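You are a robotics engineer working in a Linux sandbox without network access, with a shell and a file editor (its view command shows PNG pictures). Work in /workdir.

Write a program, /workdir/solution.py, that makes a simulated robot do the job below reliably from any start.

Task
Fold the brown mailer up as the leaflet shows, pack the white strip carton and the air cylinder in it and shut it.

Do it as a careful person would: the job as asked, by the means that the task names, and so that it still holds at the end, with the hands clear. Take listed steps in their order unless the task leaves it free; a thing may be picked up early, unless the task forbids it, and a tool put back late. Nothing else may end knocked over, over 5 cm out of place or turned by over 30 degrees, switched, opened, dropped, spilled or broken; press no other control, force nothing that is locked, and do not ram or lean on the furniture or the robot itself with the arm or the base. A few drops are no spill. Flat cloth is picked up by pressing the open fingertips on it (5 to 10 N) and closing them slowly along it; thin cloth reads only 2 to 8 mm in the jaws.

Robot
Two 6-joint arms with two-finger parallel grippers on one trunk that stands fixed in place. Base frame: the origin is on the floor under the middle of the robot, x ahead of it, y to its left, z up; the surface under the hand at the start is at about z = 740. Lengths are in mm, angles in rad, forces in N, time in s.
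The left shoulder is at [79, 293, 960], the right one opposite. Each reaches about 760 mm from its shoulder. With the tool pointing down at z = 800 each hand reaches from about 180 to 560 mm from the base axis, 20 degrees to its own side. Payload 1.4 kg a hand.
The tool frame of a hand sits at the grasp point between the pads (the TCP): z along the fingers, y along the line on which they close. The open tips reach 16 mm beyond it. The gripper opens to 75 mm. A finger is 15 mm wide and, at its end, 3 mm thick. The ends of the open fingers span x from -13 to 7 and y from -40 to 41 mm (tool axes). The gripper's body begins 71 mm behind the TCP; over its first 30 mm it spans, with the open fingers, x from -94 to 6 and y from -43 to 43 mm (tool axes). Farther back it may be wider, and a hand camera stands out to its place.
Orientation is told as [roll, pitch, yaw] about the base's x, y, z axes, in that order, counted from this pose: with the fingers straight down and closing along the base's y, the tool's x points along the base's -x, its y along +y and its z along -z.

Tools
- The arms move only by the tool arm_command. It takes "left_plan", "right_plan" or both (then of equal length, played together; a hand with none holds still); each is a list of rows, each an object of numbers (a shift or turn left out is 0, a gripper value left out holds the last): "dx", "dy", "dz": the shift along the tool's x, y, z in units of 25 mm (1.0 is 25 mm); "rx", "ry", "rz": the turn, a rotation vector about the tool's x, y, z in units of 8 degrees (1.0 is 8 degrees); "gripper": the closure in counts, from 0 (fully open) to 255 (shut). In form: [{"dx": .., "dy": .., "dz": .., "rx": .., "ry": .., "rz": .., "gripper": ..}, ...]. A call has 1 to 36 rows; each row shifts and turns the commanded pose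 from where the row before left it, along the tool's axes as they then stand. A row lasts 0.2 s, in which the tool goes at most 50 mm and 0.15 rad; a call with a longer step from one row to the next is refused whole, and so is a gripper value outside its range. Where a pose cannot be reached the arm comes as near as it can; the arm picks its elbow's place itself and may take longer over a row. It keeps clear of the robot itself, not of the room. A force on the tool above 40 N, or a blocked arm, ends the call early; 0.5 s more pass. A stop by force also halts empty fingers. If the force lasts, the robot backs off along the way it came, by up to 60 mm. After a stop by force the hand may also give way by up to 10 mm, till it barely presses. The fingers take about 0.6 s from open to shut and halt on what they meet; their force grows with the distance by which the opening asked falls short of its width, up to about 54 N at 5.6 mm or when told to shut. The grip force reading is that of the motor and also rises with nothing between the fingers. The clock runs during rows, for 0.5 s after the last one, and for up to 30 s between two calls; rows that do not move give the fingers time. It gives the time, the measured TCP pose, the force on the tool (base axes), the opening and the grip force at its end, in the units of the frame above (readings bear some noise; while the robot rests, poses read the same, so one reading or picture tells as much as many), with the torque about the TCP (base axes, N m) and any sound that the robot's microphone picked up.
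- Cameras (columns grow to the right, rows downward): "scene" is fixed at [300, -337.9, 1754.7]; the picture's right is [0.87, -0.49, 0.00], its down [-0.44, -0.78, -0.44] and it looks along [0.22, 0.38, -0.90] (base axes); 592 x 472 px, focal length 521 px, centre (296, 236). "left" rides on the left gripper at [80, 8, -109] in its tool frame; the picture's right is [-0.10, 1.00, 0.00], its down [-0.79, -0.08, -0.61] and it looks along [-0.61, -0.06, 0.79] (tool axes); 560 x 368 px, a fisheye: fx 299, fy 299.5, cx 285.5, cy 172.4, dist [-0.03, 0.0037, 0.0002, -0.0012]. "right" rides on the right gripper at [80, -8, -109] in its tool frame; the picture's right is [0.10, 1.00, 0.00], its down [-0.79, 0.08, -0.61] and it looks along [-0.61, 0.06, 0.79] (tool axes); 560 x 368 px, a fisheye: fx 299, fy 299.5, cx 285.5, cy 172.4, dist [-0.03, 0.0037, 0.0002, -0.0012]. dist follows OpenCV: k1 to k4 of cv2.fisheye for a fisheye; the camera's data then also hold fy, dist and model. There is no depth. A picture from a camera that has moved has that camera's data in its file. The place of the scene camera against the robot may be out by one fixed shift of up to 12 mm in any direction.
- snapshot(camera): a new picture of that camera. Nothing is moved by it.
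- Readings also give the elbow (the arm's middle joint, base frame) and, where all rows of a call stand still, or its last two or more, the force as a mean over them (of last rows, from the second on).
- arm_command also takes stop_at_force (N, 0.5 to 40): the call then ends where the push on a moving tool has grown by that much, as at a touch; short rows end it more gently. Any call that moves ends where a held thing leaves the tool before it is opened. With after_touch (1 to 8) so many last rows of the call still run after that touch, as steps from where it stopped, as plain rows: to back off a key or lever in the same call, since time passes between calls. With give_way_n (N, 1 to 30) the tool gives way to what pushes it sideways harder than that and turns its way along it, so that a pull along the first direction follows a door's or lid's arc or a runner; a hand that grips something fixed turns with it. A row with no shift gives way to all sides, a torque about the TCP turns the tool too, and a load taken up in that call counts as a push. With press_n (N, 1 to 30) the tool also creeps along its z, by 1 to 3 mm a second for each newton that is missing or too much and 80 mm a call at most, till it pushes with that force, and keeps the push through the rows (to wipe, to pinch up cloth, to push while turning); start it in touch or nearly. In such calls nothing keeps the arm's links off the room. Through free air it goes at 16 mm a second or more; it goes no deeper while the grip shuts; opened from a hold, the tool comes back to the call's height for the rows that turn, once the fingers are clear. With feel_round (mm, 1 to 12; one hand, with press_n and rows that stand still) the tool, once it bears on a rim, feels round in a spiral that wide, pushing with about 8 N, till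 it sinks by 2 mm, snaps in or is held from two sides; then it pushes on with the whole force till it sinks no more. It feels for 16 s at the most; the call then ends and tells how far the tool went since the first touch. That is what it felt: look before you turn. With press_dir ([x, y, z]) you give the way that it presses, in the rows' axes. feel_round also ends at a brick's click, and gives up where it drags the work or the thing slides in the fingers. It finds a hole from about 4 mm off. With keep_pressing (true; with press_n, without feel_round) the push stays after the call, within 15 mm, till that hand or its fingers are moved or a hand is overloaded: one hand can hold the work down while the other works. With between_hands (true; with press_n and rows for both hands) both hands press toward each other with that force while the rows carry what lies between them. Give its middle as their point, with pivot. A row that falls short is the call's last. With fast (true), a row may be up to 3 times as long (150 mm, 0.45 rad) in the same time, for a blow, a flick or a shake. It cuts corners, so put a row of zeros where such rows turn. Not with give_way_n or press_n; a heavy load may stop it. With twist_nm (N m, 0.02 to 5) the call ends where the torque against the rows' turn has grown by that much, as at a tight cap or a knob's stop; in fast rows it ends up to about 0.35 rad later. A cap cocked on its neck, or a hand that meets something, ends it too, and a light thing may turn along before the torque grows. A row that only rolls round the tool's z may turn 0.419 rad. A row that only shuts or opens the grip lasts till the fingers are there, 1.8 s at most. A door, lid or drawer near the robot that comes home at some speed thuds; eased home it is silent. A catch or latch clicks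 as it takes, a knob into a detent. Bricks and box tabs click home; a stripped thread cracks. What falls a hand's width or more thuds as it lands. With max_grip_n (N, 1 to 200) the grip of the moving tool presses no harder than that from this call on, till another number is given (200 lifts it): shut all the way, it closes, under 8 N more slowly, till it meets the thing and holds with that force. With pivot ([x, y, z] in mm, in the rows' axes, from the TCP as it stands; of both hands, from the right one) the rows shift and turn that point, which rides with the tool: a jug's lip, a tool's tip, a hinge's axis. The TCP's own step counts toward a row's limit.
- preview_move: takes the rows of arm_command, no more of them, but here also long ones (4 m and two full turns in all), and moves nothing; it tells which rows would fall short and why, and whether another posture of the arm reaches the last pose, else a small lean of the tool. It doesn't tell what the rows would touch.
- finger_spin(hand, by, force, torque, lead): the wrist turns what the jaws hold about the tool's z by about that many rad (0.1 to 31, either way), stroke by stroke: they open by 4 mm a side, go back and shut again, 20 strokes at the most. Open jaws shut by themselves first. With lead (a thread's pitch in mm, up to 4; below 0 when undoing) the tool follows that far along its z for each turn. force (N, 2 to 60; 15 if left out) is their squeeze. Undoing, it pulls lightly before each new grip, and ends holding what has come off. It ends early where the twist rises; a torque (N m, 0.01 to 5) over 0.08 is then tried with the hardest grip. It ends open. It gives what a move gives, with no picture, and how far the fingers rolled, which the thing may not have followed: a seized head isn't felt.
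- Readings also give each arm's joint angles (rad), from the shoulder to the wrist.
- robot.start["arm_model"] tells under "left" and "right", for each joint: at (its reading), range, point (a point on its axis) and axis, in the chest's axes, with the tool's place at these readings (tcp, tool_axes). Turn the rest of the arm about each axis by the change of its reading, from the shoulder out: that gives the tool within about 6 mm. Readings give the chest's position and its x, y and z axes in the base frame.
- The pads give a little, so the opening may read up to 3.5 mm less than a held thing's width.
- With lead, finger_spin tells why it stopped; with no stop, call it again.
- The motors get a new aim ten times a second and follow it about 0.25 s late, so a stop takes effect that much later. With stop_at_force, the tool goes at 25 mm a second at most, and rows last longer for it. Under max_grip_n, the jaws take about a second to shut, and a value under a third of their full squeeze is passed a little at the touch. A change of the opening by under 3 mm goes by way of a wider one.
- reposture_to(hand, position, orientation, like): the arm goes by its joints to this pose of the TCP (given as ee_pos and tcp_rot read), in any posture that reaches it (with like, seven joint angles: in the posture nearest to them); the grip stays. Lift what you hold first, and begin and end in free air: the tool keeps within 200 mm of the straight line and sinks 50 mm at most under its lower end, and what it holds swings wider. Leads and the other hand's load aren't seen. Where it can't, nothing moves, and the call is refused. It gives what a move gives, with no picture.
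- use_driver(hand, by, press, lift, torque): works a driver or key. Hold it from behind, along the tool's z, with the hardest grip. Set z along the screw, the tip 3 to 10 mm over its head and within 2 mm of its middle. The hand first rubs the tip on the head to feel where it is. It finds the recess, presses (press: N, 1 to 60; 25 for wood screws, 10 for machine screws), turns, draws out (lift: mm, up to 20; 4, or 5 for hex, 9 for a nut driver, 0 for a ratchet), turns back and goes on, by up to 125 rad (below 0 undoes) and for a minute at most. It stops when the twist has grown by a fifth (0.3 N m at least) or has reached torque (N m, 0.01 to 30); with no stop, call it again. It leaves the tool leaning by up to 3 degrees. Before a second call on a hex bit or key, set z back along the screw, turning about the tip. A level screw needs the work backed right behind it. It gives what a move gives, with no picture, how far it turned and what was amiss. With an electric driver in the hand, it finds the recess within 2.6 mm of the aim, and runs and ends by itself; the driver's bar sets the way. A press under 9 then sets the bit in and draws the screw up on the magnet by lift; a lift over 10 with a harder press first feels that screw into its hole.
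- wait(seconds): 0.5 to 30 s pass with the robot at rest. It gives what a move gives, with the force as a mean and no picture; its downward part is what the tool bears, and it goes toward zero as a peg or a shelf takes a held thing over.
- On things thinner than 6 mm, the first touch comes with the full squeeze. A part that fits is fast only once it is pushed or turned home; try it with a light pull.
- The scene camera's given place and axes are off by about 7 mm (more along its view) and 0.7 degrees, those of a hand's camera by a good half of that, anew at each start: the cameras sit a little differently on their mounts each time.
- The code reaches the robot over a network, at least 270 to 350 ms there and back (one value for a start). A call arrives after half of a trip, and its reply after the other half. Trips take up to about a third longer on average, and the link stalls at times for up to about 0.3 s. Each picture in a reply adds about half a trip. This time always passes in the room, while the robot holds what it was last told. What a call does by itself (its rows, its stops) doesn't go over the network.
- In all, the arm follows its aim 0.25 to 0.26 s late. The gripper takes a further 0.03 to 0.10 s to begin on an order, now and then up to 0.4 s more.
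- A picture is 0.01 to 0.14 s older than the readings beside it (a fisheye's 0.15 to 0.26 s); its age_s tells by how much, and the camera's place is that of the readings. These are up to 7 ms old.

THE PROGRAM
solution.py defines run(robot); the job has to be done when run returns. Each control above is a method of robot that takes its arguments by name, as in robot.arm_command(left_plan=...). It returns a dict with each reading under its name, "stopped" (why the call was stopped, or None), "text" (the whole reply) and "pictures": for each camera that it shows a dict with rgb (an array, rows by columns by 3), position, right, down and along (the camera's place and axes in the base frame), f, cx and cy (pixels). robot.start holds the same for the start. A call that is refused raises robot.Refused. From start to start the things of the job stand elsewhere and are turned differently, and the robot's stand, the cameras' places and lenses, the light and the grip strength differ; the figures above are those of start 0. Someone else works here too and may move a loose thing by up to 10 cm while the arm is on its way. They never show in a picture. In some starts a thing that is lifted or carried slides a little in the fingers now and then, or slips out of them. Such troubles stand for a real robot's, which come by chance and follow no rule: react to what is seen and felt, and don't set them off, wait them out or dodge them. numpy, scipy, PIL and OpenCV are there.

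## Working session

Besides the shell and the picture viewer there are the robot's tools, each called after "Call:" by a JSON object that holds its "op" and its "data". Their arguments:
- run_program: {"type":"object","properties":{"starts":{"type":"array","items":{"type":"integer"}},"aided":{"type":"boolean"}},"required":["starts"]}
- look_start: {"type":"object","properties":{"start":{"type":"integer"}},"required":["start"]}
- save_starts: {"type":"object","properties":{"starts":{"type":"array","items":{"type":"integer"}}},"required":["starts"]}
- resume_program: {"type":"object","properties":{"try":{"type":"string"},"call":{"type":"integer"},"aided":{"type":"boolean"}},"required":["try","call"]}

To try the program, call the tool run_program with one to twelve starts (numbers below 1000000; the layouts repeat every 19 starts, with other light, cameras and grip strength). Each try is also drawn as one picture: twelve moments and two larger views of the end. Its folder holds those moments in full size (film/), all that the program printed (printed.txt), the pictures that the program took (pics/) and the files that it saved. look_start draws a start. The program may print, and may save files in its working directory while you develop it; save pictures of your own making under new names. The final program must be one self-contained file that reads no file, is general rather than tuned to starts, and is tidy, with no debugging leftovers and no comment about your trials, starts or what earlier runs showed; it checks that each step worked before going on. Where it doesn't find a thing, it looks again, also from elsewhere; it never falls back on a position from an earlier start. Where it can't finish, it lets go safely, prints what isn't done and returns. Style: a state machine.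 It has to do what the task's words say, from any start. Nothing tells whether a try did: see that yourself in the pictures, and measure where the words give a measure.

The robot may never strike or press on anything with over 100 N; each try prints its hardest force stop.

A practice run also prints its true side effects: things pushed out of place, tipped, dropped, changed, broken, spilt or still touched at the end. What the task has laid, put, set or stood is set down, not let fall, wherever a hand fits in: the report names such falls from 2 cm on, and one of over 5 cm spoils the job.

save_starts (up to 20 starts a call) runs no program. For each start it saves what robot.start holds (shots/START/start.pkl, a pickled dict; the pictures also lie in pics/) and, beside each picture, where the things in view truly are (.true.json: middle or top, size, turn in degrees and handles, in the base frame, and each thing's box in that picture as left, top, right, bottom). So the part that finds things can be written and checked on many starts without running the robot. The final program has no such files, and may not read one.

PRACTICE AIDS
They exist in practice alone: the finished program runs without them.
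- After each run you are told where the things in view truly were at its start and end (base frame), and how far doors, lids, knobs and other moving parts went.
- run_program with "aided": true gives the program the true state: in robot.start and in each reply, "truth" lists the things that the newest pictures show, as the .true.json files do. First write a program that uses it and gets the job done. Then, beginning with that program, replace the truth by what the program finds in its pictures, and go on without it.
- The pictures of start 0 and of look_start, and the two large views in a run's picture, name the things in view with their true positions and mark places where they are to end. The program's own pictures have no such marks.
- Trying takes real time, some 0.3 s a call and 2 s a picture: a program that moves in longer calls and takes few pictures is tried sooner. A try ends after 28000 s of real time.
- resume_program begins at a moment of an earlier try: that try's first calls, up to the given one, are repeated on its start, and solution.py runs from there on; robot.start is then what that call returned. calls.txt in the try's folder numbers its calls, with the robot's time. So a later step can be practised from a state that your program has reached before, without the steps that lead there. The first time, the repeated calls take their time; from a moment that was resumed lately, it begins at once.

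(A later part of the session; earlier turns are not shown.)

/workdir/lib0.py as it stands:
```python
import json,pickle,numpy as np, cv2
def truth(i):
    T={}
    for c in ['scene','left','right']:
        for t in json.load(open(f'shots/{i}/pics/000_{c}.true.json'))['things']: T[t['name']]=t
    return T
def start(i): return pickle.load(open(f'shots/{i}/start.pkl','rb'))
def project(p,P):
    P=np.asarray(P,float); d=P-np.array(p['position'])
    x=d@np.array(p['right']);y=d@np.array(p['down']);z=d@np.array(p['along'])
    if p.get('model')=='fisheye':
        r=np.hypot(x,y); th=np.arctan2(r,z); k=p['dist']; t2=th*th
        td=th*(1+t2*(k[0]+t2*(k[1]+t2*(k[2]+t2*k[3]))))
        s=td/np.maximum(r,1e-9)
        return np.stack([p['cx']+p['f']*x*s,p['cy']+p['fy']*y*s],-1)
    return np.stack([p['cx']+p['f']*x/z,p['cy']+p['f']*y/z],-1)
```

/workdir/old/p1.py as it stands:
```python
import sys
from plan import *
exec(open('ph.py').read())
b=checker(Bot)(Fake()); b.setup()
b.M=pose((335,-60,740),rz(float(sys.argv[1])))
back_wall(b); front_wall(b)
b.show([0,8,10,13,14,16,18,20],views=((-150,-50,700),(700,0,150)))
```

```bash
cd /workdir && cat src/dev.py; cat tr.sh; cat q4.py; cat rp.py; cat edit.py
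```

```text
# ---- development harness
import pickle, glob, sys, traceback, builtins, time
def print(*a, loud=False):
    with open('trace.txt', 'a') as f: builtins.print(*a, file=f)
    if loud: builtins.print(*a)
SHORT = {'front wall':'front','back wall':'back','left outer wall':'left outer','left wall top':'left top','left inner wall':'left inner','right outer wall':'right outer','right wall top':'right top','right inner wall':'right inner','left lid wing':'left wing','right lid wing':'right wing','tuck flap':'flap','lid flap':'flap'}
ABBR = {'front':'F','back':'B','left front ear':'LFe','right front ear':'RFe','left back ear':'LBe','right back ear':'RBe','left outer':'Lo','left top':'Lt','left inner':'Li','right outer':'Ro','right top':'Rt','right inner':'Ri','left wing':'Lw','right wing':'Rw'}
def true_state(r):
    """(pose or None, angles, tilt)"""
    A = {}; M = None; tilt = None; src = []; dst = []
    for t in r.get('truth', []):
        n = t['name'][13:]; n = SHORT.get(n, n)
        if 'now' in t and t['name'].startswith('brown'):
            A[n] = t['now']
            p = {'front': (-59, 0), 'back': (59, 0), 'left outer': (0, 103.4), 'right outer': (0, -103.4)}.get(n)
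            if p: src.append(p); dst.append(t['pivot'][:2])
        if t['name'] == 'brown mailer':
            M = pose((t['centre'][0], t['centre'][1], 740), rz(t['yaw'] + 90)); tilt = (t['tilt'], t['centre'][2] - 741); src.append((0, 0)); dst.append(t['centre'][:2])
    if M is not None and len(src) >= 4:
        s, d = np.array(src, float) @ [1, 1j], np.array(dst, float) @ [1, 1j]
        w = ((d - d.mean()) * np.conj(s - s.mean())).sum(); w /= abs(w); c = d.mean() - w * s.mean()
        M = on_table(c.real, c.imag, np.degrees(np.angle(w)))
    return M, A, tilt
def state_text(M, A, tilt=None):
    o = [] if M is None else ['M(%.0f,%.0f,%.1f%s)' % (M[0, 3], M[1, 3], yaw_of(M), ' t%g z%g' % tilt if tilt and any(tilt) else '')]
    return ' '.join(o + ['%s=%.0f' % (ABBR.get(n, n), a) for n, a in sorted(A.items()) if abs(a) >= .5])
class Spy:
    def __init__(s, robot, n=0):
        s.robot, s.start, s.n, s.log, s.job, s.last = robot, robot.start, n, [('start', robot.start, None)], None, ''
        s.Refused = robot.Refused
    G = None
    def truth(s): return s.log[-1][1]
    def gauge(s, job):
        M = true_state(s.start)[0]
        for l in s.log:
            if l[0].startswith('snap') and 'scene' in l[1]['pictures']: M = true_state(l[1])[0]; break
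        if M is None: return
        s.G = job.box @ inv(M); print('gauge', (job.box - M)[:2, 3].round(1), 'yaw %.1f' % yaw_of(s.G))
        for h in HANDS: print(h, ((job.arms.model[h].error - ERROR_MEAN) / ERROR_SIGMA).round(1).tolist())
    def compare(s, box, angles, share, overlap):
        M, A, _ = true_state(s.truth()); o = ['   see %.2f %d' % (share, overlap), state_text(box, {})]
        if M is not None and s.G is not None:
            D = inv(s.G @ M) @ box; o.append('err(%.1f,%.1f,%.1f)' % (*D[:2, 3], yaw_of(D)))
        print(*o, *['%s=%.0f/%s' % (ABBR.get(n, n), a, '%.0f' % A[n] if n in A else '?') for n, a in angles.items()])
    def compare_item(s, name, value, place):
        o = ['   item', name, '%.2f' % value, '(%.0f,%.0f,%.0f)' % (*place[:2, 3], yaw_of(place))]
        for t in s.truth().get('truth', []):
            if t['name'] == {'carton': 'white strip carton', 'cylinder': 'air cylinder'}[name] and s.G is not None:
                D = inv(s.G @ on_table(*t['centre'][:2], t['yaw'])) @ place; o.append('err(%.1f,%.1f,%.1f)' % (*D[:2, 3], wrap(yaw_of(D), 180)))
        print(*o)
    def __getattr__(s, name):
        def call(**k):
            s.n += 1
            r = getattr(s.robot, name)(**k); j = s.job
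            f = sys._getframe(1)
            while f.f_back and f.f_code.co_name in ('go', 'move', 'travel', 'look', 'wait', 'firmly', 'recover', 'press', 'fit', '<dictcomp>', '<listcomp>', '<lambda>'): f = f.f_back
            tag = '%s:%d' % (f.f_code.co_name[:9], f.f_lineno - f.f_code.co_firstlineno)
            s.log.append((('snap ' if name == 'snapshot' else 'go ') + '%d %s' % (s.n, tag), {**j.arms.reading, **{a: v for a, v in r.items() if a != 'text'}}, dict(G=s.G, scene=j.eyes.scene, box=j.box.copy(), angles=dict(j.angles), asked=dict(j.arms.asked), err={h: j.arms.model[h].error.copy() for h in HANDS})))
            v = lambda x, d=0: '(' + ','.join('%.*f' % (d, a) for a in x) + ')'
            o = []
            for h in HANDS:
                if h + '_plan' in k:
                    w = j.arms.way[h]; T = j.arms.model[h].tool(np.array(r[h + '_joint angles'])[JOINTS]); B = inv(j.box)
                    o.append(h[0] + v(apply(B, w.P)) + 'd' + v(apply(B @ T, w.at) - apply(B, w.P)) + 'F' + v(B[:3, :3] @ r[h + '_force']) + 'w%.0f' % r[h + '_width'] + ('g%.0f' % r[h + '_grasp_force'] if w.width and r[h + '_grasp_force'] > 4 else ''))
            if name == 'reposture_to': o.append(k['hand'] + v(np.array(r[k['hand'] + '_ee_pos']) - k['position'], 1) + ' t=%.1f' % r['time_s'])
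            if name == 'snapshot': o.append('#%d %s' % (sum(l[0].startswith('snap') for l in s.log) - 1, k['camera']))
            st = true_state(r); st = (state_text(st[0], {}, st[2]), state_text(None, st[1])); parts = [st[0]] * bool(st[0]) + st[1].split()
            new = [p for p in parts if p not in s.last]; s.last = parts if parts else s.last
            extra = ['%s: %s' % (a, str(b)[:110]) for a, b in r.items() if ('out of reach' in a or 'sound' in a or 'hear' in a or a != 'text' and isinstance(b, str) and 'click' in b or a == 'stopped') and b]
            extra += [l[:120] for l in r.get('text', '').split('\n') if re.search('click|sound|heard|thud', l)]
            print(s.n, tag, *o, *new, *extra)
            return r
        return call
class Stop(Exception): pass
def run(robot):
    global print
    spy = Spy(robot); job = Job(spy); spy.job = job; step = job.step; quiet = print
    def marked(state):
        a = job.arms
        print('==', spy.n, state, 't=%.0f' % a.reading['time_s'], time.strftime('%H:%M:%S')); spy.state = state
        if state == LAST or a.reading['time_s'] > TMAX: raise Stop
        try: return step(state)
        except (Trouble, robot.Refused):
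            e = sys.exc_info(); print('TROUBLE', spy.n, state, str(e[1])[:100], [(f.name, f.lineno) for f in traceback.extract_tb(e[2])][2:5], loud=True)
            raise
    job.step = marked
    try:
        try: job.work()
        except Stop: pass
        print('END', spy.state, 't=%.0f' % job.arms.reading['time_s'], spy.last, loud=True)
    except Exception:
        e = sys.exc_info(); print('ERROR', repr(e[1]), [(f.name, f.lineno) for f in traceback.extract_tb(e[2])], loud=True)
    finally:
        pickle.dump(spy.log, open('log.pkl', 'wb'))
TMAX = 1600
#!/bin/bash
# tr.sh DIR FROM [N] [width]
sed -n "/^== .* $2/,\$p" runs/$1*/trace.txt | head -${3:-60} | cut -c1-${4:-200}
"""dry run of clear_table and turn_blank from a logged survey"""
from rp import *
for run in sys.argv[1:]:
    L=log(run); k=[k for k,l in enumerate(L) if l[0].startswith('snap') and 'scene' in l[1]['pictures'] and l[2]['G'] is not None][0]
    j=at(run,k,True); j.eyes.clutter=clutter(run); v=j.eyes.look('scene'); j.overview=lambda: v
    for n in ITEMS: j.find(n)
    print('#',run,j.box[:2,3],round(yaw_of(j.box)),{n:(T[:2,3].round().tolist(),round(yaw_of(T))) for n,T in j.items.items()})
    j.find=lambda n: None; j.look_at=lambda name,*a,**k: j.items[name]; j.arms.fake_width={'right':45,'left':32}; j.see=lambda **k: None
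    j.arms.obs=[o for o in OBS if o[0].name in ('board','leaflet','leaflet2')]
    f0=j.fetch
    def fetch(n):
        f0(n); print('  fetch',n); T=j.items[n]; T[:2,3]+=60*unit(np.subtract(PARKS[n],(70,0))-T[:2,3])
    j.fetch=fetch
    j.arms.quiet=True; m0=j.arms.missed
    def missed(h,miss):
        if miss[0]>3 or miss[1]>.1: print('  miss',h,np.round(miss,2).tolist(),j.arms.frames[-1][0] if j.arms.frames else '')
    j.arms.missed=missed
    try:
        play(j,'clear_table','turn_blank'); print('  ->',{n:(T[:2,3].round().tolist(),round(yaw_of(T))) for n,T in j.items.items()})
        n=0
        while j.turn_blank()=='turn_blank' and n<10: n+=1
        print('  drags',n,'t=%.0f'%j.arms.robot.r['time_s'])
        j.angles.update({'left outer':90}); j.box=on_table(*STRAIGHT)
        for n in ITEMS: print('  ',n,j.holds(n,j.box@PACKING[n][0])[0] is not None)
    except Trouble as t: print('  TROUBLE',t)
"""replay helpers: a Job as it stood at a logged call"""
from plan import *
import solution as SOL, functools
@functools.lru_cache(3)
def log(run): return pickle.load(open(f'/workdir/runs/{run}/log.pkl','rb'))
def at(run, n, check=False):
    L=log(run); tag,r,info=L[n]
    class R(Fake):
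        def __init__(s): s.start=L[0][1]; s.r=dict(r); s.r['stopped']=None; s.r['text']=''
        def snapshot(s,camera): return s.r
    job=Job(R()); a=job.arms; a.reading=job.arms.robot.r
    for h in HANDS: a.model[h].error=info['err'][h].copy(); a.sync(h)
    job.eyes.scene=info['scene']; job.box=info['box'].copy(); job.angles=dict(info['angles'])
    if check:
        a.__class__=Check; err={h:a.model[h].error for h in HANDS}; a.setup(job); a.ang=dict(job.angles)
        for h in HANDS: a.model[h].error=err[h]; a.w[h]=r[h+'_width']
    return job
def clutter(run):
    L=log(run); k=next(k for k,l in enumerate(L) if l[0].startswith('snap') and 'scene' in l[1]['pictures']); c=next(l[2] for l in L[1:] if l[2]['G'] is not None)
    j=at(run,k); j.eyes.scene=c['scene']; v=j.eyes.look('scene')
    return cv2.dilate(((v.card > 0) > cv2.dilate(v.cover(c['box'], {}), np.ones((9, 9)))).astype(np.uint8), np.ones((5, 5))) > 0
import re
class F:
    def __init__(s, path='src/e_job.py'): s.p=path; s.s=open(path).read()
    def find(s,name):
        m=re.search(r'^( *)def %s\(.*?(?=^\1def |^class |^\1@|\Z)'%name,s.s,re.S|re.M); assert m,name; return m
    def rep(s,name,new):
        m=s.find(name); s.s=s.s[:m.start()]+(new.strip('\n')+'\n\n' if new else '')+s.s[m.end():]
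    def sub(s,a,b):
        assert a in s.s,a; s.s=s.s.replace(a,b)
    def add(s,new): s.s=s.s.rstrip('\n')+'\n\n'+new.strip('\n')+'\n'
    def save(s): open(s.p,'w').write(s.s.rstrip('\n')+'\n')
```

```bash
cd /workdir && cat plan.py; cat p1.py; cat ck.py; ls runs | tail -30; df -h . | tail -1
```

```text
"""Offline geometry: hand, arm, body and box shapes, clearances and drawings."""
import glob, re, sys, pickle
from lib0 import truth, start
SRC = ''.join(open(f).read() for f in sorted(glob.glob('/workdir/src/[a-y]_*.py')))
exec(compile(re.sub(r'#@ (.*)', r'self.arms.hint(\1)', SRC), 'src', 'exec'))
from scipy.spatial import ConvexHull
np.set_printoptions(linewidth=200, suppress=True, precision=1)
def boxpts(x, y, z): return [(a, b, c) for a in x for b in y for c in z]
def cyl(a, b, r, n=10):
    a, b = np.array(a, float), np.array(b, float); d = unit(b - a); u = unit(np.cross(d, [.3, .5, .8])); v = np.cross(d, u)
    return [p + r * (math.cos(t) * u + math.sin(t) * v) for p in (a, b) for t in np.arange(n) * 2 * math.pi / n]
class Hull:
    def __init__(s, pts, name, step=6):
        s.name = name; s.V = np.array(pts, float); H = ConvexHull(s.V); s.eq = np.unique(H.equations.round(6), axis=0); s.tri = H.simplices; s.n = H.equations[:, :3]
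        E = {tuple(sorted((t[i], t[(i + 1) % 3]))) for t in H.simplices for i in range(3)}
        s.S = np.vstack([np.linspace(s.V[a], s.V[b], 2 + int(np.linalg.norm(s.V[a] - s.V[b]) / step)) for a, b in E])
        s.c = s.V.mean(0); s.r = np.linalg.norm(s.V - s.c, axis=1).max()
    def sd(s, P): return (P @ s.eq[:, :3].T + s.eq[:, 3]).max(1)
def dist(A, TA, B, TB, far=40):
    X = inv(TA) @ TB
    if np.linalg.norm(apply(X, B.c) - A.c) - A.r - B.r > far: return far
    return min(A.sd(apply(X, B.S)).min(), B.sd(apply(inv(X), A.S)).min(), far)
def sect(z, x0, t): return boxpts((x0, 6.5), (0, t), (z,))
F1 = sect(16, -8, 3) + sect(-4, -31, 7) + sect(-16, -46, 10.5)
F2 = sect(-16, -46, 10.5) + sect(-45, -84, 24) + sect(-56, -92, 26)
flip = lambda P: [(x, -y, z) for x, y, z in P]
FING = {1: [Hull(F1, 'tip+', 3), Hull(F2, 'finger+')], -1: [Hull(flip(F1), 'tip-', 3), Hull(flip(F2), 'finger-')]}
def handparts(s):
    return [Hull(boxpts((-94, 6), (-44, 44), (-82, -56)), 'body'), Hull(cyl((-45, 0, -82), (-45, 0, -190), 30), 'motor', 10),
            Hull(cyl((-15, 0, -120), (75, 8 * s, -120), 6), 'stalk'), Hull(boxpts((70, 96), (8 * s - 11, 8 * s + 11), (-130, -104)), 'cam')]
HAND = {'left': handparts(1), 'right': handparts(-1)}
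S12 = start(12)
MODEL = {h: Model(S12, h) for h in HANDS}
for h in HANDS: MODEL[h].error = np.zeros(24)
def link_poses(ch, q):
    R, t = np.eye(3), np.zeros(3); out = []
    for p, a, d in zip(ch.points, ch.axes, q - ch.q0):
        S = rot(a * d); t = t + R @ (p - S @ p); R = R @ S; out.append(pose(t, R))
    return out
def armparts(ch):
    p, a = ch.points, ch.axes; up = a[5]; c = p[5] + up * ((p[4] - p[5]) @ up); out = unit(p[4] - c)
    return [(1, Hull(cyl(p[1], p[2], 36), 'upper', 20)), (2, Hull(cyl(p[2] + [0, 0, 55], p[3], 32), 'fore', 20)),
            (3, Hull(cyl(p[3] - 36 * a[3], p[3] + 36 * a[3], 32), 'wrist', 12)), (3, Hull(cyl(p[4], p[4] + 56 * out, 30), 'yawmotor', 12)), (2, Hull(cyl(p[2] - 50 * a[2], p[2] + 50 * a[2], 45), 'elbow', 20))]
ARM = {h: armparts(MODEL[h].chain) for h in HANDS}
BODY = [Hull(boxpts((-40, 158), (-400, 400), (838, 868)), 'bar', 15)]
def parts(h, q, w):
    ch = MODEL[h].chain; T = ch.fk(q); L = link_poses(ch, q)
    return [(f, T @ pose((0, s * w / 2, 0))) for s in (1, -1) for f in FING[s]] + [(p, T) for p in HAND[h]] + [(p, L[j]) for j, p in ARM[h]]
PH = {n: Hull([(x, y, z) for x, y in v[3] for z in (0, CARD)], n, 5) for n, v in PANELS.items()}
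def boxparts(M, ang): return [(PH[n], M @ T) for n, T in panel_poses(ang).items()]
def nearest(A, B, skip=lambda a, b: False):
    return min([(round(float(dist(a, Ta, b, Tb)), 1), a.name, b.name) for a, Ta in A for b, Tb in B if not skip(a.name, b.name)], default=(99, '', ''))
def lowest(A, skip=('tip+', 'tip-')): return min((round(float(apply(T, a.V)[:, 2].min() - 740), 1), a.name) for a, T in A if a.name not in skip)
def draw(items, eye, target, size=(640, 480), f=900, im=None, proj=None):
    if proj is None:
        eye = np.array(eye, float); z = unit(np.array(target) - eye); x = unit(np.cross(z, [0, 0, 1]) if abs(z[2]) < .999 else [0, -1, 0]); C = inv(pose(eye, np.array([x, np.cross(z, x), z]).T))
        pic = dict(f=f, cx=size[0] / 2, cy=size[1] / 2)
    else: C, pic = proj
    col = np.full((size[1], size[0], 3), 235, np.uint8); zb = np.full((size[1], size[0]), 1e9)
    for (H, T), c in items:
        V = apply(C @ T, H.V)
        if V[:, 2].min() < 20: continue
        uv = lens(pic, V)
        for t, n in zip(H.tri, H.n):
            n = (C @ T)[:3, :3] @ n
            if n @ V[t[0]] > 0: continue
            x0, y0 = np.maximum(uv[t].min(0).astype(int), 0); x1, y1 = np.minimum(uv[t].max(0).astype(int) + 2, size)
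            if x1 <= x0 or y1 <= y0: continue
            m = np.zeros((y1 - y0, x1 - x0), np.uint8); cv2.fillConvexPoly(m, ((uv[t] - [x0, y0]) * 16).astype(np.int32), 1, 8, 4)
            ys, xs = np.nonzero(m); ys += y0; xs += x0
            if not len(ys): continue
            d = np.clip((n @ V[t[0]]) / (n[0] * (xs - pic['cx']) / pic['f'] + n[1] * (ys - pic['cy']) / pic['f'] + n[2] - 1e-9), V[t, 2].min(), V[t, 2].max())
            k = d < zb[ys, xs]; zb[ys[k], xs[k]] = d[k]; col[ys[k], xs[k]] = np.array(c) * (.55 + .45 * abs(n @ unit([.4, -.5, -.8])))
    return col


OBS = [(Hull(p, n, 15), np.eye(4)) for n, p in dict(tray=boxpts((150, 470), (-520, -340), (740, 778)), gauges=boxpts((370, 545), (-600, -397), (740, 825)),
    board=[(x, y, z) for x in (135, 555) for y, z in ((600, 740), (610, 740), (478, 1005), (486, 1005))],
    leaflet=[(x, y, z) for y in (-215, 205) for x, z in ((578, 740), (780, 740), (700, 1005))], leaflet2=[(x, y, z) for y in (-260, 260) for x, z in ((615, 740), (780, 740), (735, 1005))]).items()]
class Fake:
    """Ideal robot for dry runs."""
    Refused = Exception
    def __init__(s, i=12):
        s.start = dict(start(i)); s.r = dict(s.start); s.r['stopped'] = None
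    def arm_command(s, **k): return s.r
    def wait(s, seconds): s.r['time_s'] += seconds + .4; return s.r
    def snapshot(s, camera): return s.r
def report(A, B, worst, extra=()):
    res = {'hands': nearest(A['left'], A['right'])}
    for h in HANDS:
        res[h[0] + '-bar'] = nearest([x for x in A[h] if x[0].name != 'upper'], [(BODY[0], np.eye(4))]); res[h[0] + '-tab'] = lowest(A[h])
        res[h[0] + '-box'] = nearest([x for x in A[h] if not x[0].name.startswith('tip')], B)
        res[h[0] + '-tip'] = nearest([x for x in A[h] if x[0].name.startswith('tip')], [b for b in B if b[0].name != 'base'])
        if extra: res[h[0] + '-obs'] = nearest(A[h], extra)
    for key, v in res.items():
        if key not in worst or v < worst[key]: worst[key] = v
LIM = {'hands': 25, 'bar': 25, 'tab': 7, 'box': 6, 'obs': 20, 'tip': -5, 'cmd': 12, 'cam': 185}
def worst_text(worst): return ['%s=%.0f(%s)' % (k, v[0], '/'.join(v[1:])) for k, v in worst.items() if v[0] < LIM[k.split('-')[-1]]]
def scene_items(Q, W, M, ang):
    return [(x, (205, 160, 105)) for x in boxparts(M, ang)] + [(x, (110, 130, 220)) for x in parts('left', Q['left'], W['left'])] + [(x, (110, 200, 130)) for x in parts('right', Q['right'], W['right'])]
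class Check(Arms):
    def setup(s, job):
        s.job = job
        for h in HANDS: s.model[h].error = np.zeros(24); s.sync(h)
        s.ang = {}; s.next = None; s.w = {h: 75. for h in HANDS}; s.frames = []; s.boxM = None; s.nextM = None; s.quiet = False; s.obs = OBS; s.miss = {}
    def hint(s, M=None, later=None, **a):
        if later is not None: s.later = later
        if later is not None and M is None: return
        s.next = {**(s.next or s.ang), **{k.replace('_', ' '): v for k, v in a.items()}}; s.nextM = M
    def tool(s, h): return s.way[h].T if h in s.way else Arms.tool(s, h)
    def anchor(s): pass
    def sync(s, h):
        if h in s.way: s.way[h] = s.way[h].by_tip()
        else: Arms.sync(s, h)
    def width(s, h): return getattr(s, 'fake_width', {}).get(h) or max(s.w[h], 3)
    def missed(s, h, miss):
        if miss[0] > 1.5 or miss[1] > .02: s.miss[h] = max(s.miss.get(h, (0, 0)), (round(miss[0]), round(math.degrees(miss[1]))))
    def go(s, paths, step=35, turn=0.12, rest=0, **o):
        f = sys._getframe(1)
        while f.f_code.co_name in ('move', 'travel', 'firmly', 'press'): f = f.f_back
        tag = '%s:%d' % (f.f_code.co_name[:9], f.f_lineno - f.f_code.co_firstlineno)
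        if o.get('max_grip_n') == 5: paths = {h: [w.but(width=41) for w in p] for h, p in paths.items()}
        s.miss = {}; P = s.rows(paths, step, turn)
        n = max(len(p) for p in P.values()); a0 = s.ang; a1 = s.next or a0; s.next = None
        M0 = s.job.box; M1 = s.nextM if s.nextM is not None else M0; s.nextM = None
        worst = {}; qs = {h: [s.q[h]] for h in P}
        for k in range(n):
            for h, p in P.items():
                s.way[h], s.q[h], s.asked[h] = p[k]; qs[h].append(s.q[h])
                if s.way[h].width is not None: s.w[h] = s.way[h].width
            f = (k + 1) / n; ang = {x: a0.get(x, 0) + f * (a1[x] - a0.get(x, 0)) for x in a1}; M = blend(M0, M1, f)
            if s.quiet or (k % 2 and k < n - 1): continue
            report({h: parts(h, s.q[h], s.w[h]) for h in HANDS}, boxparts(M, ang), worst, s.obs)
            C = {h: parts(h, s.model[h].chain.ik(s.asked[h], TIP, s.q[h], -9, 9)[0], s.w[h]) for h in HANDS}
            worst['cam-cam'] = min(worst.get('cam-cam', (999,)), *[(round(apply(s.asked[h], HAND_CORNERS)[:, 0].min()), h) for h in HANDS])
            worst['cmd'] = min(worst.get('cmd', (99,)), nearest(C['left'], C['right']))
        s.ang = a1; s.robot.r['time_s'] += (n + rest) * .2 + .9
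        s.frames.append((tag, dict(s.q), dict(s.w), M1, a1))
        if s.quiet: return
        out = worst_text(worst) + ['MISS %s %s' % x for x in s.miss.items()]
        for h in P:
            c = s.model[h].chain; Q = np.array(qs[h]); m = np.minimum(Q - c.lo, c.hi - Q).min(0)
            if m.min() < .2: out.append('%s-q%d=%.2f' % (h[0], m.argmin() + 1, m.min()))
            if np.abs(np.diff(Q, axis=0)).max() > .3: out.append('%s-jump=%.2f' % (h[0], np.abs(np.diff(Q, axis=0)).max()))
        if out or VERBOSE: print('%2d %5.1f %-12s' % (len(s.frames) - 1, s.robot.r['time_s'], tag), *out)
    def show(s, sel, views=((-500, 0, 500),), cols=4, size=(450, 340), f=620):
        from mont import montage
        ims = []; L = []
        for i in sel:
            tag, Q, W, M, ang = s.frames[i]
            for v in views:
                c = M[:3, 3] + [0, 0, 70]; ims.append(draw(scene_items(Q, W, M, ang), c + v, c, size, f)); L.append('%d %s' % (i, tag))
        montage(ims, cols, w=size[0], h=size[1], labels=L)
VERBOSE = False
def dry(box, i=12, **angles):
    job = Job(Fake(i)); job.arms.__class__ = Check; job.arms.way = {}; job.arms.setup(job); job.box = on_table(*box); job.see = lambda **k: (job.angles.update(job.outcomes[0]), setattr(job, 'outcomes', [{}])); job.eyes.look = lambda c: None; job.eyes.clear = lambda P, m=0: np.ones(len(P), bool); job.check_pinch = lambda h: None; job.look_at = lambda name, *a, **k: job.items[name]
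    job.arms.ang = {k.replace('_', ' '): v for k, v in angles.items()}; job.angles = dict(job.arms.ang)
    for n, t in (('carton', 'white strip carton'), ('cylinder', 'air cylinder')): t = truth(i)[t]; job.items[n] = on_table(*t['centre'][:2], t['yaw'])
    return job
def play(job, state, last=None):
    while state and state != last and hasattr(job, state.split()[0]):
        print('==', state, '%.0f' % job.arms.robot.r['time_s']); state = getattr(job, state.split()[0])(*state.split()[1:])
from plan import *
j=dry(STRAIGHT,back=84,front=84,lid=7,left_front_ear=90,left_back_ear=90,right_front_ear=90,right_back_ear=90,left_outer=90,left_top=90,left_inner=90,right_outer=90,right_top=90,right_inner=90)
j.arms.quiet=True; j.rise(*HANDS); j.arms.quiet=False
j.firmly=lambda h,w,**k: j.move({h:w},**k)
j.angles.update(left_wing=0); j.angles.pop('left_wing'); j.angles.update({'left wing':82,'right wing':82}); j.arms.ang=dict(j.angles); play(j,'tuck')
print([(i,f[0]) for i,f in enumerate(j.arms.frames) if f[0][:4] in ('bend','take','tuck','<lam')])
j.arms.show(eval(sys.argv[1]),views=((-150,-480,130),),cols=4)
"""clearances at logged calls: ck.py RUN calls [view]"""
from plan import *
import solution
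from mont import montage
L=pickle.load(open(f'runs/{sys.argv[1]}/log.pkl','rb')); sel=eval('['+sys.argv[2]+']'); views=eval(sys.argv[3]) if len(sys.argv)>3 else ((-150,-480,130),)
A={}; M=None; ims=[]; lab=[]
for n,(tag,r,info) in enumerate(L):
    m,a,t=solution.true_state(r); A.update(a); M=m if m is not None else M
    if n in sel:
        Q={};W={}
        for h in HANDS:
            mod=Model(L[0][1],h); mod.error=info['err'][h]; q=np.array(r[h+'_joint angles'])[JOINTS]
            T=inv(info['G'])@mod.tool(q); Q[h]=MODEL[h].chain.ik(T,TIP,q,-9,9)[0]; W[h]=r[h+'_width']
        w={}; report({h:parts(h,Q[h],W[h]) for h in HANDS},boxparts(M,A),w); print(tag,*['%s=%.0f(%s)'%(k,v[0],'/'.join(v[1:])) for k,v in w.items() if v[0]<25])
        for v in views:
            c=M[:3,3]+[0,0,110]; ims.append(draw(scene_items(Q,W,M,A),c+v,c,(450,340),560)); lab.append(tag)
montage(ims,4,w=450,h=340,labels=lab)
056_start2
056_start3
056_start4
056_start5
056_start7
056_start9
057_start19
057_start22
057_start25
057_start27
057_start28
057_start29
057_start30
057_start32
057_start34
057_start35
057_start36
057_start37
058_start38
058_start39
058_start40
058_start42
058_start43
058_start44
058_start45
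058_start46
058_start48
058_start50
058_start51
058_start52
/dev/vda        252G  6.2G   75G   8% /
```

```bash
cd /workdir && for s in 43 46 38; do echo "##### $s"; ./tr.sh 058_start$s tuck 34 190; done
```

```text
##### 43
== 406 tuck t=1043 02:25:30
407 anchor:6 left(-0.6,-0.3,-1.0) t=1051.0
408 anchor:6 right(0.6,0.1,-0.7) t=1052.0
409 bend_flap:3 l(55,73,219)d(3,2,1)F(1,1,-1)w50 flap=-1 lid=6
410 bend_flap:4 l(55,73,219)d(2,2,1)F(0,1,0)w2 lid=7
411 bend_flap:7 l(7,73,156)d(-2,1,-4)F(-2,0,3)w3 M(403,19,-3.0 t0 z1) flap=102 LFe=90 Lo=90 lid=21
412 take_wedg:4 r(27,0,153)d(3,-1,4)F(-0,-0,0)w70 M(403,19,-2.3 t0 z1) B=86 F=84 lid=20
413 take_wedg:5 r(27,0,153)d(2,2,6)F(1,0,1)w30 M(402,19,-2.1) flap=104
414 take_wedg:7 #46 scene
415 take_wedg:10 r(27,0,153)d(3,3,9)F(-1,-0,-0)w28 M(402,19,-2.1 t0 z1) stopped: stopped in row 2 (right hand): the held thing left the tool; the commanded pose is now the measured one
416 take_wedg:10 r(27,0,153)d(3,3,8)F(2,1,3)w28
417 take_wedg:11 l(6,73,158)d(-1,0,-2)F(0,1,-0)w8 M(403,19,-2.6) flap=99 lid=21
418 take_wedg:12 l(15,200,225)d(-1,0,-0)F(-4,-0,-2)w50 M(403,19,-3.0) RBe=90 Ri=100
419 take_wedg:13 #47 scene
420 take_wedg:15 r(27,0,153)d(2,3,9)F(1,-0,3)w25 flap=101 lid=22
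421 tuck:10 #48 scene
422 tuck:12 r(-9,0,113)d(36,6,45)F(4,0,6)w26g5 M(396,22,-3.0) flap=142 Lt=79 Lw=82 lid=27 Rw=82
423 tuck:13 #49 scene Lt=78
424 tuck:15 r(-15,0,102)d(11,9,21)F(-1,0,4)w25g5 flap=134 LFe=90 Lw=88 lid=53 RFe=90 Rw=88
425 tuck:17 r(-18,-0,80)d(5,8,14)F(-0,0,3)w25g4 M(402,21,-4.0) flap=127 Lw=89 lid=74
426 tuck:18 #50 scene
427 tuck:20 r(-20,0,74)d(0,-3,-3)F(-0,-1,2)w43 M(403,17,-3.3) flap=87 F=83 lid=90 Ro=90 Rw=89
428 tuck:21 #51 scene
429 tuck:23 r(-24,-0,62)d(-1,-9,-2)F(0,-0,10)w64 M(402,15,-3.0) flap=83 Li=101 lid=96
430 tuck:24 #52 scene
431 tuck:25
432 tuck:26 r(-24,0,94)d(1,-3,-4)F(1,1,-1)w64
433 tuck:27
434 rise:7 l(-45,200,130)d(0,-0,-2)F(-2,1,1)w50 r(-45,-200,130)d(0,2,-1)F(-2,-0,-1)w64 LBe=90 Lo=90 RBe=90
435 see:3 #53 scene
   see 0.93 10684 M(399,13,-2.8) err(0.6,-0.4,0.5)
   see 0.85 10388 M(399,12,-2.8) err(0.1,-1.9,0.6)
   see 0.82 10118 M(399,13,-2.8) err(0.6,-0.8,0.6)
   see 0.85 10089 M(400,12,-2.4) err(1.1,-1.7,0.9)
##### 46
== 470 tuck t=1216 02:29:05
471 anchor:6 left(-1.6,0.7,-2.3) t=1223.6
472 anchor:6 right(0.6,0.0,0.2) t=1224.7
473 bend_flap:3 l(55,73,219)d(2,0,-3)F(0,1,-1)w50 flap=-1 lid=3
474 bend_flap:4 l(55,73,219)d(2,0,-3)F(1,0,1)w2 flap=1
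475 bend_flap:7 l(7,73,156)d(2,1,-1)F(-1,1,4)w3 M(378,12,-2.0) flap=106 LFe=90 Lo=90 lid=16
476 take_wedg:4 r(27,0,153)d(2,1,1)F(2,1,1)w70 M(378,12,-2.1) B=88 F=84
477 take_wedg:5 r(27,0,153)d(3,4,8)F(0,0,2)w26 M(377,12,-2.1) flap=108 lid=15
478 take_wedg:7 #47 scene
479 take_wedg:10 r(27,0,153)d(3,4,8)F(0,-0,4)w26g9
480 take_wedg:11 l(6,73,158)d(-1,1,-2)F(0,0,1)w8 M(384,12,-2.5) flap=94 lid=21 stopped: stopped in row 2 (right hand): the held thing left the tool; the commanded pose is now the measured on
481 take_wedg:11 l(6,73,158)d(-1,1,-1)F(-0,1,1)w7 flap=93 lid=20
482 take_wedg:12 l(15,200,225)d(0,0,1)F(-3,-0,-2)w50 M(384,13,-3.0) flap=91 RBe=90 Ri=96
483 take_wedg:13 #48 scene
484 take_wedg:15 r(27,0,153)d(1,7,12)F(1,-0,5)w21 lid=22
485 tuck:10 #49 scene
486 tuck:12 r(-9,-0,113)d(1,-0,-3)F(-0,1,3)w21 M(400,8,-3.0) flap=80 LFe=90 Lw=88 lid=68 RFe=90 Rw=88
487 tuck:13 #50 scene
488 tuck:15 r(-15,-0,102)d(1,-1,-1)F(-2,-1,3)w21 flap=76 Lw=89 lid=74 Ro=90 Rw=89
489 tuck:17 r(-18,0,96)d(-0,-1,-2)F(-2,-2,5)w21 flap=72 lid=77
490 tuck:18 #51 scene
491 tuck:20 r(-20,-0,91)d(-2,-5,-7)F(-1,-1,2)w39 M(401,7,-3.0) flap=58 lid=82
492 tuck:21 #52 scene
493 tuck:23 r(-24,0,62)d(0,-5,3)F(0,-0,12)w64 flap=11 lid=89
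494 tuck:24 #53 scene
495 tuck:25 M(401,8,-3.0) flap=6 Rt=83
496 tuck:26 r(-24,0,94)d(5,-1,-4)F(0,-1,0)w64 M(401,9,-3.0) flap=24 lid=78
497 tuck:27
498 rise:7 l(-45,200,130)d(2,1,-1)F(2,0,0)w50 r(-45,-200,130)d(-2,1,-5)F(3,1,-1)w64 M(399,5,-2.0) LBe=90 Lo=90 Lw=88 RBe=90 Rw=88
499 see:3 #54 scene
   see 0.60 5490 M(388,13,-0.8) err(-7.1,1.7,0.2)
   see 0.91 5760 M(393,11,-0.7) err(-1.3,0.1,0.3)
   see 0.69 5545 M(386,13,-0.9) err(-9.1,1.9,0.1)
   see 0.59 5669 M(372,14,-0.9) err(-22.7,2.8,0.1)
##### 38
== 377 tuck t=988 02:25:27
378 anchor:6 left(-0.7,0.2,-2.1) t=995.4
379 anchor:6 right(0.1,0.3,-0.6) t=996.5
380 bend_flap:3 l(55,73,219)d(0,2,-3)F(3,1,-0)w50 flap=-1 lid=6
381 bend_flap:4 l(55,73,219)d(1,2,-3)F(2,1,-0)w2 M(388,7,3.0 t0 z1) lid=7
382 bend_flap:7 l(7,73,156)d(0,2,-3)F(-1,1,2)w3 M(393,7,0.0) flap=100 LFe=90 Lo=90 lid=22
383 take_wedg:4 r(27,0,153)d(1,-0,4)F(0,0,0)w70 M(393,7,0.2) B=87 F=83
384 take_wedg:5 r(27,0,153)d(2,5,14)F(2,-1,4)w10 M(395,7,0.0) flap=99 lid=24
385 take_wedg:7 #44 scene
TROUBLE 385 tuck lid and flap are not between the jaws [('tuck', 1691), ('take_wedge', 1673)]
tuck: lid and flap are not between the jaws
386 let_go:6 l(7,73,156)d(-8,1,19)F(0,-0,0)w75 M(404,8,-5.3) flap=60 Li=99 Lt=80 Rt=80 stopped: stopped in row 3 (right hand): the held thing left the tool; the commanded pose is now the mea
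387 let_go:6 l(7,73,156)d(-1,0,14)F(-3,2,10)w74 M(407,9,-7.2) flap=59 Lw=83 lid=26
388 let_go:6 r(44,-19,211)d(-3,-1,-10)F(-3,-1,-1)w0 M(408,9,-7.1) Lw=84
389 stand_asi:9 l(7,73,156)d(-1,0,14)F(-3,2,8)w74
390 stand_asi:10 l(-62,402,305)d(-2,-3,-1)F(-0,-1,-0)w75 M(408,9,-7.2) flap=58 Lw=70 lid=11 RBe=90 RFe=90 Ri=100 Ro=90
391 stand_asi:9 r(44,-19,260)d(-3,-1,-2)F(-3,-1,-2)w0
392 stand_asi:10 r(-184,-543,305)d(-1,0,2)F(-2,3,-3)w75 M(408,9,-7.0) LBe=90 LFe=90 Li=99 Lo=90
393 anchor:6 left(0.0,-1.6,-0.8) t=1042.6
394 anchor:6 right(0.2,0.4,2.0) t=1043.6
395 see:3 #45 scene
   see 0.92 6440 M(404,13,-7.0) err(-1.7,-2.5,0.6)
   see 0.79 6489 M(404,14,-7.4) err(-1.5,-1.7,0.2)
   see 0.81 5971 M(403,13,-6.9) err(-2.4,-3.1,0.7)
   see 0.81 6135 M(405,14,-6.9) err(-0.7,-2.2,0.7)
   see 0.96 6549 M(403,14,-7.3) err(-2.2,-2.2,0.3) lid=12/? flap=22/58 Lw=69/70 Rw=83/?
== 395 tuck t=1044 02:26:45
396 rise:7 l(-45,200,130)d(2,2,2)F(-3,-1,1)w75 r(-45,-200,130)d(1,-0,1)F(-1,-1,0)w75 RBe=90 RFe=90 Ri=100 Ro=90 Rt=80 Rw=80
397 slide:4 r(-64,0,38)d(1,0,3)F(0,0,0)w40 M(409,10,-6.7) B=87 F=83 lid=12
398 slide:5 r(-64,0,38)d(4,-1,1)F(2,6,-0)w2g55 M(407,10,-6.8) lid=11
399 slide:8 r(-92,-11,38)d(5,1,1)F(3,6,1)w2g54 M(381,12,0.0 t0 z1)
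400 slide:10 r(-64,0,38)d(3,-0,0)F(0,0,0)w41 M(381,12,0.0)
401 slide:11 r(-115,0,100)d(1,-0,-1)F(3,5,-1)w41 flap=59 LBe=90
402 rise:7 l(-45,200,130)d(1,0,-0)F(4,1,0)w75 r(-45,-200,130)d(1,1,-1)F(4,1,-0)w41 RBe=90 Ro=90 Rw=80
```

```bash
cd /workdir && for s in 38 40 44 52; do echo "##### $s"; n=$(grep -n "^== .* tuck" runs/058_start$s/trace.txt | tail -2 | head -1 | cut -d: -f1); tail -n +$n runs/058_start$s/trace.txt | grep -E "bend_flap:7|take_wedg|tuck:" | grep -v "#" | head -14 | sed 's/ [LR][FB]e=[0-9]*//g; s/stopped: stopped/STOP/' | cut -c1-130; done; ls old; diff <(sed -n '/def bend_flap/,$p' old/src_057/e_job.py 2>/dev/null) <(sed -n '/def bend_flap/,$p' src/e_job.py) | head -50
```

```text
##### 38
408 bend_flap:7 l(-1,73,151)d(3,2,-4)F(-0,0,3)w2 M(389,11,1.0 t0 z1) flap=108 F=83 Lo=90 lid=19
409 take_wedg:4 r(20,0,150)d(1,0,2)F(1,-1,-1)w70 M(389,12,0.8 t0 z1) B=87 F=84 Lw=72
410 take_wedg:5 r(20,0,150)d(9,4,9)F(2,0,3)w27 M(387,12,0.5) Lw=74 lid=20
412 take_wedg:10 r(20,0,150)d(8,4,8)F(2,0,3)w27g5
413 take_wedg:11 l(-1,73,152)d(-1,1,-2)F(1,-0,-1)w9 M(388,12,-0.3) flap=102 Li=97 Lt=82 Lw=75 lid=22
414 take_wedg:12 l(15,200,225)d(-18,-126,-75)F(-1,0,1)w9 M(388,12,-0.5) flap=97 lid=20 STOP in row 1 (right hand): the held thing 
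415 take_wedg:12 l(15,200,225)d(0,1,-0)F(-4,0,0)w50 M(388,12,0.0) flap=95 Ri=100
417 take_wedg:15 r(20,0,150)d(8,7,16)F(-0,-0,3)w23 flap=94 Lw=76 lid=22
419 tuck:12 r(-9,0,113)d(34,8,44)F(4,-0,6)w24g6 M(381,12,-3.4) flap=137 Lo=90 Lw=81 lid=27 Ri=99 Rt=82 Rw=81
421 tuck:15 r(-15,0,102)d(31,10,55)F(-1,-4,10)w24g5 M(373,14,-6.3) flap=145 Lt=83 Lw=82 lid=28 Ri=98 Rt=81 Rw=83
422 tuck:17 r(-18,0,80)d(15,14,54)F(-1,-0,-0)w23 M(373,15,-5.8) flap=138 Lt=82 Lw=88 lid=46 Rw=88 STOP in row 2 (right hand): the 
423 tuck:17 r(-18,0,80)d(13,17,51)F(-1,-0,-0)w23 M(372,18,-5.3) flap=137 lid=47 STOP in row 9 (right hand): the held thing left th
424 tuck:17 r(-18,0,80)d(2,9,12)F(1,3,3)w24g4 M(381,8,-4.9) flap=131 Lw=89 lid=74 Rw=89
426 tuck:20 r(-20,0,74)d(1,-3,-2)F(-3,-2,2)w41 M(382,2,-4.0) flap=89 lid=88 Ri=98
##### 40
572 bend_flap:7 l(0,73,152)d(7,2,1)F(-1,-0,6)w3 M(393,28,-3.0) flap=104 F=84 Lw=74 lid=20
573 take_wedg:4 r(21,0,150)d(1,1,5)F(1,-0,0)w71 M(393,28,-3.9) B=90 Lw=76
574 take_wedg:5 r(21,0,150)d(1,3,8)F(-1,0,3)w24 M(393,28,-3.4) flap=105 Lw=78
576 take_wedg:10 r(21,0,150)d(1,3,9)F(-1,-0,1)w24 flap=104 lid=21
577 take_wedg:11 l(-1,73,153)d(2,1,1)F(0,0,-0)w8 M(396,28,-4.4) flap=96 Lw=80 lid=23
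578 take_wedg:12 l(15,200,225)d(-0,0,-0)F(-2,-1,-1)w50 flap=94 Ri=97 Ro=90
580 take_wedg:15 r(21,0,150)d(-1,4,11)F(1,-1,4)w20 lid=24
582 tuck:12 r(-9,-0,113)d(13,9,25)F(-4,-4,6)w21g4 M(397,29,-4.0) flap=121 Lw=88 lid=42 Rw=88
584 tuck:15 r(-15,0,102)d(4,10,12)F(1,2,3)w21g5 M(401,29,-5.0) flap=111 lid=60
585 tuck:17 r(-18,0,83)d(1,7,7)F(-1,-0,1)w20 M(407,24,-4.0) flap=96 Lo=90 Lw=89 lid=77 Rw=89 STOP in row 5 (right hand): the held 
586 tuck:17 r(-18,0,83)d(1,5,5)F(1,1,3)w20 B=90
588 tuck:20 r(-20,-0,77)d(-3,-7,-7)F(-2,-3,3)w38 M(407,23,-3.9) flap=91 lid=87 Ro=90
590 tuck:23 r(-24,-0,62)d(-7,-12,-4)F(-2,-3,14)w64 M(406,23,-3.0) flap=87 Li=94 lid=92
592 tuck:25 Li=95
##### 44
570 bend_flap:7 l(-1,73,151)d(1,2,-1)F(0,1,2)w4 M(399,24,-5.0) flap=101 F=84 Lw=81 lid=28
571 take_wedg:4 r(19,0,149)d(-1,-1,3)F(-0,1,1)w69 M(398,24,-5.1) B=86 flap=102
572 take_wedg:5 r(19,0,149)d(2,1,7)F(1,0,3)w25 M(398,24,-4.9)
574 take_wedg:10 r(19,0,149)d(2,2,8)F(1,1,2)w24
575 take_wedg:11 l(-2,73,152)d(-1,2,-0)F(-0,1,-1)w9 flap=97
576 take_wedg:12 l(15,200,225)d(-1,2,1)F(-2,-1,-1)w50 Ri=95 Ro=90
578 take_wedg:15 r(19,0,149)d(2,4,12)F(1,-1,3)w20 flap=90
580 tuck:12 r(-9,0,113)d(36,11,47)F(4,0,6)w21g6 M(398,24,-4.9 t1 z1) B=87 flap=133 Lo=90 Lw=82 lid=29 Rt=85 Rw=81
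582 tuck:15 r(-15,0,102)d(5,8,11)F(-0,1,2)w20 M(404,19,-5.7) flap=103 Lw=88 lid=65 Rt=88 Rw=88
583 tuck:17 r(-18,0,84)d(-0,8,7)F(-0,0,2)w20 M(405,19,-6.0) flap=93 Lw=89 lid=79 Ri=91 Rw=89
585 tuck:20 r(-20,0,78)d(-2,-4,-4)F(0,-0,-1)w38 M(405,18,-6.0) flap=89 lid=88 Ro=90
587 tuck:23 r(-24,0,62)d(-8,-10,-4)F(-4,-3,12)w64 M(404,18,-5.0) flap=84 Lt=84 lid=95
589 tuck:25
590 tuck:26 r(-24,0,94)d(0,-3,-4)F(-1,-1,-1)w64 M(405,19,-5.0)
##### 52
550 bend_flap:7 l(-6,73,147)d(4,1,-4)F(-0,-1,-0)w3 M(388,27,-2.0 t0 z1) flap=109 F=83 Li=99 Lt=81 Lw=74 lid=21
551 take_wedg:4 r(15,0,147)d(1,0,3)F(2,1,1)w70 M(388,28,-2.3 t0 z1) B=86 Li=98
552 take_wedg:5 r(15,0,147)d(8,4,9)F(1,-1,3)w32 M(387,28,-2.1) Li=96 Lo=89 Lt=83 Lw=75 lid=22
554 take_wedg:10 r(15,0,147)d(9,5,10)F(-0,-1,0)w31 M(386,28,-2.1 t0 z1) flap=108 F=84 Lo=90 Lt=84 STOP in row 2 (right hand): the 
555 take_wedg:10 r(15,0,147)d(7,4,9)F(1,0,3)w31 M(386,28,-1.8 t0 z1) B=87 Lw=76
556 take_wedg:11 l(-7,73,148)d(1,1,-4)F(0,-0,-1)w7 M(387,29,-2.3) B=86 flap=104 Li=94 Lt=85 lid=23
557 take_wedg:12 l(15,200,225)d(-2,-0,-0)F(2,2,0)w50 Lw=77 Ri=101 Ro=90
559 take_wedg:15 r(15,0,147)d(7,5,11)F(-1,-1,2)w28 M(386,29,-1.8) B=87 flap=105
561 tuck:12 r(-9,0,113)d(35,7,42)F(5,1,6)w28g6 M(386,29,-2.3 t1 z1) flap=138 Lw=81 lid=28 Ri=96 Rt=84 Rw=81
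563 tuck:15 r(-15,0,102)d(17,13,37)F(-3,-1,7)w28 M(374,32,-6.0) flap=141 Lw=87 lid=40 Ri=95 Rw=87
564 tuck:17 r(-18,0,80)d(2,13,17)F(-1,0,4)w28 flap=134 Lw=88 lid=68 Rw=88
566 tuck:20 r(-20,0,74)d(-0,-2,-1)F(0,0,3)w46 M(375,26,-4.7) flap=90 Lw=89 lid=86 Ro=90 Rw=89
568 tuck:23 r(-24,-0,62)d(-6,-8,-3)F(-0,-3,12)w64 M(365,22,-5.7) flap=84 lid=95
570 tuck:25
bot1.py
cal3.pkl
dry.py
e1.py
e10.py
e11.py
e12.py
e13.py
e14.py
e2.py
e3.py
e4.py
e5.py
e6.py
e7.py
e8.py
e9.py
e_job_v1.py
mk.sh
over_055.py
p1.py
ph.py
plan.py
prof.py
rect.py
src_055
src_056
src_057
src_058
t1.py
t10.py
t2.py
t3.py
t3b.py
t4.py
t5.py
t6.py
t7.py
t8.py
t9.py
0a1,60
>     def bend_flap(self, lid):
>         """Takes the tuck flap by its end and bends it past square, while the lid comes to that angle."""
>         start, flap = self.lid, self.angles.get('flap', 0)
>         self.move({'left': [BY_FLAP, self.flap_grip(start, flap, 0, 50, 50), self.flap_grip(start, flap, 0, 0, 50)]}, step=25, rest=1)
>         self.move({'left': [self.flap_grip(start, flap)]}, rest=1)
>         self.check_pinch('left')
>         #@ flap=104, lid=lid - self.angles['back']
>         self.move({'left': [self.flap_grip(start, flap, 4)] + [self.flap_grip(lid, a, 4.5) for a in (16, 35, 55, 75, 92, 110) if a > flap + 10]},
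>                   step=7, turn=.08, retries=6)
>         self.check_pinch('left')
> 
>     def take_wedge(self, lid):
>         """Takes lid and flap like a wedge with the right hand, and the left hand away. Gives the opening that keeps the flap bent."""
>         wedge = self.wedge_grip(lid + 2, 36)
>         wedge = Way(apply(wedge.T, (6, 0, 16)), wedge.R, (6, 0, 16), width=70)
>         self.move({'right': [wedge.but(P=(-20, 170, 240), R=lean(35, -45, 10)), wedge.shifted(z=50), wedge]}, step=25, rest=1)
>         self.move({'right': [wedge.but(width=0)]}, rest=16, max_grip_n=5)
>         width = self.arms.width('right')
>         #% self.arms.robot.snapshot(camera='scene')
>         if not 24 < width < 56:
>             raise Trouble('lid and flap are not between the jaws')
>         self.move({'right': [wedge.but(width=width - 1)]}, rest=3, max_grip_n=200, retries=6)
>         self.move({'left': [self.flap_grip(lid, 108, width=8)]}, rest=2, retries=6)
>         self.move({'left': [self.flap_grip(lid, 108, 0, 50, 8), BY_FLAP]}, step=20, retries=6)
>         #% self.arms.robot.snapshot(camera='scene')
>         #@ flap=112
>         self.move({'right': [wedge.but(width=width - 4.5)]}, rest=2, retries=6)
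>         return width - 4.5
> 
>     def tuck(self):
>         """Carries the wedge of lid and flap down till the flap is behind the front wall, frees the flap and presses the lid home."""
>         if self.lid > 168:
>             return 'done'
>         self.ready()
>         turn = lambda lid: lid - self.angles['back']
>         start = min(self.lid + 8, 112)
>         self.expect({'lid': turn(181), 'flap': 84, 'left wing': 89, 'right wing': 89}, {'lid': turn(160), 'flap': 22}, {'lid': turn(start + 10), 'flap': 58})
>         self.bend_flap(start)
>         width = self.take_wedge(start)
>         #% self.arms.robot.snapshot(camera='scene')
>         #@ lid=turn(147)
>         self.move({'right': [self.wedge_grip(lid, width, along, 1) for lid, along in ((start + 8, 3), (125, 3), (136, 2.2), (147, 1.6))]}, step=6, retries=6)
>         #% self.arms.robot.snapshot(camera='scene')
>         #@ lid=turn(160)
>         self.move({'right': [self.wedge_grip(155, width, 1.3, 1.5)]}, step=6, rest=1, retries=6)
>         more = np.clip(self.arms.lag('right')[2], -15, 5)
>         self.move({'right': [self.wedge_grip(160, width, 1.2, 1.5).shifted(z=more)]}, step=5, rest=1, retries=6)
>         #% self.arms.robot.snapshot(camera='scene')
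>         #@ flap=92, lid=turn(164)
```

```bash
cd /workdir && python3 p1.py '[4,6,8,9]' 2>&1 | tail -20
```

```text
== tuck 4
 1   9.0 bend_flap:3  l-q5=0.17 l-jump=0.36
 2  10.3 bend_flap:4  l-q5=0.19
 3  17.2 bend_flap:7  l-box=4(finger+/left wing) MISS left (0, 6) l-q4=0.03
 4  21.7 take_wedg:4  l-box=4(finger+/left wing)
 5  26.0 take_wedg:5  l-box=4(finger+/left wing)
 6  27.7 take_wedg:10 l-box=4(finger+/left wing)
 7  29.4 take_wedg:11 l-box=4(finger+/left wing) MISS left (0, 6) l-q4=0.03
 8  34.3 take_wedg:12 MISS left (0, 6) l-q4=0.03 l-jump=0.39
== tuck 70
[(1, 'bend_flap:3'), (2, 'bend_flap:4'), (3, 'bend_flap:7'), (4, 'take_wedg:4'), (5, 'take_wedg:5'), (6, 'take_wedg:10'), (7, 'take_wedg:11'), (8, 'take_wedg:12'), (9, 'take_wedg:15'), (10, 'tuck:12'), (11, 'tuck:15'), (12, 'tuck:17'), (13, 'tuck:20'), (14, 'tuck:23'), (15, 'tuck:26')]
```

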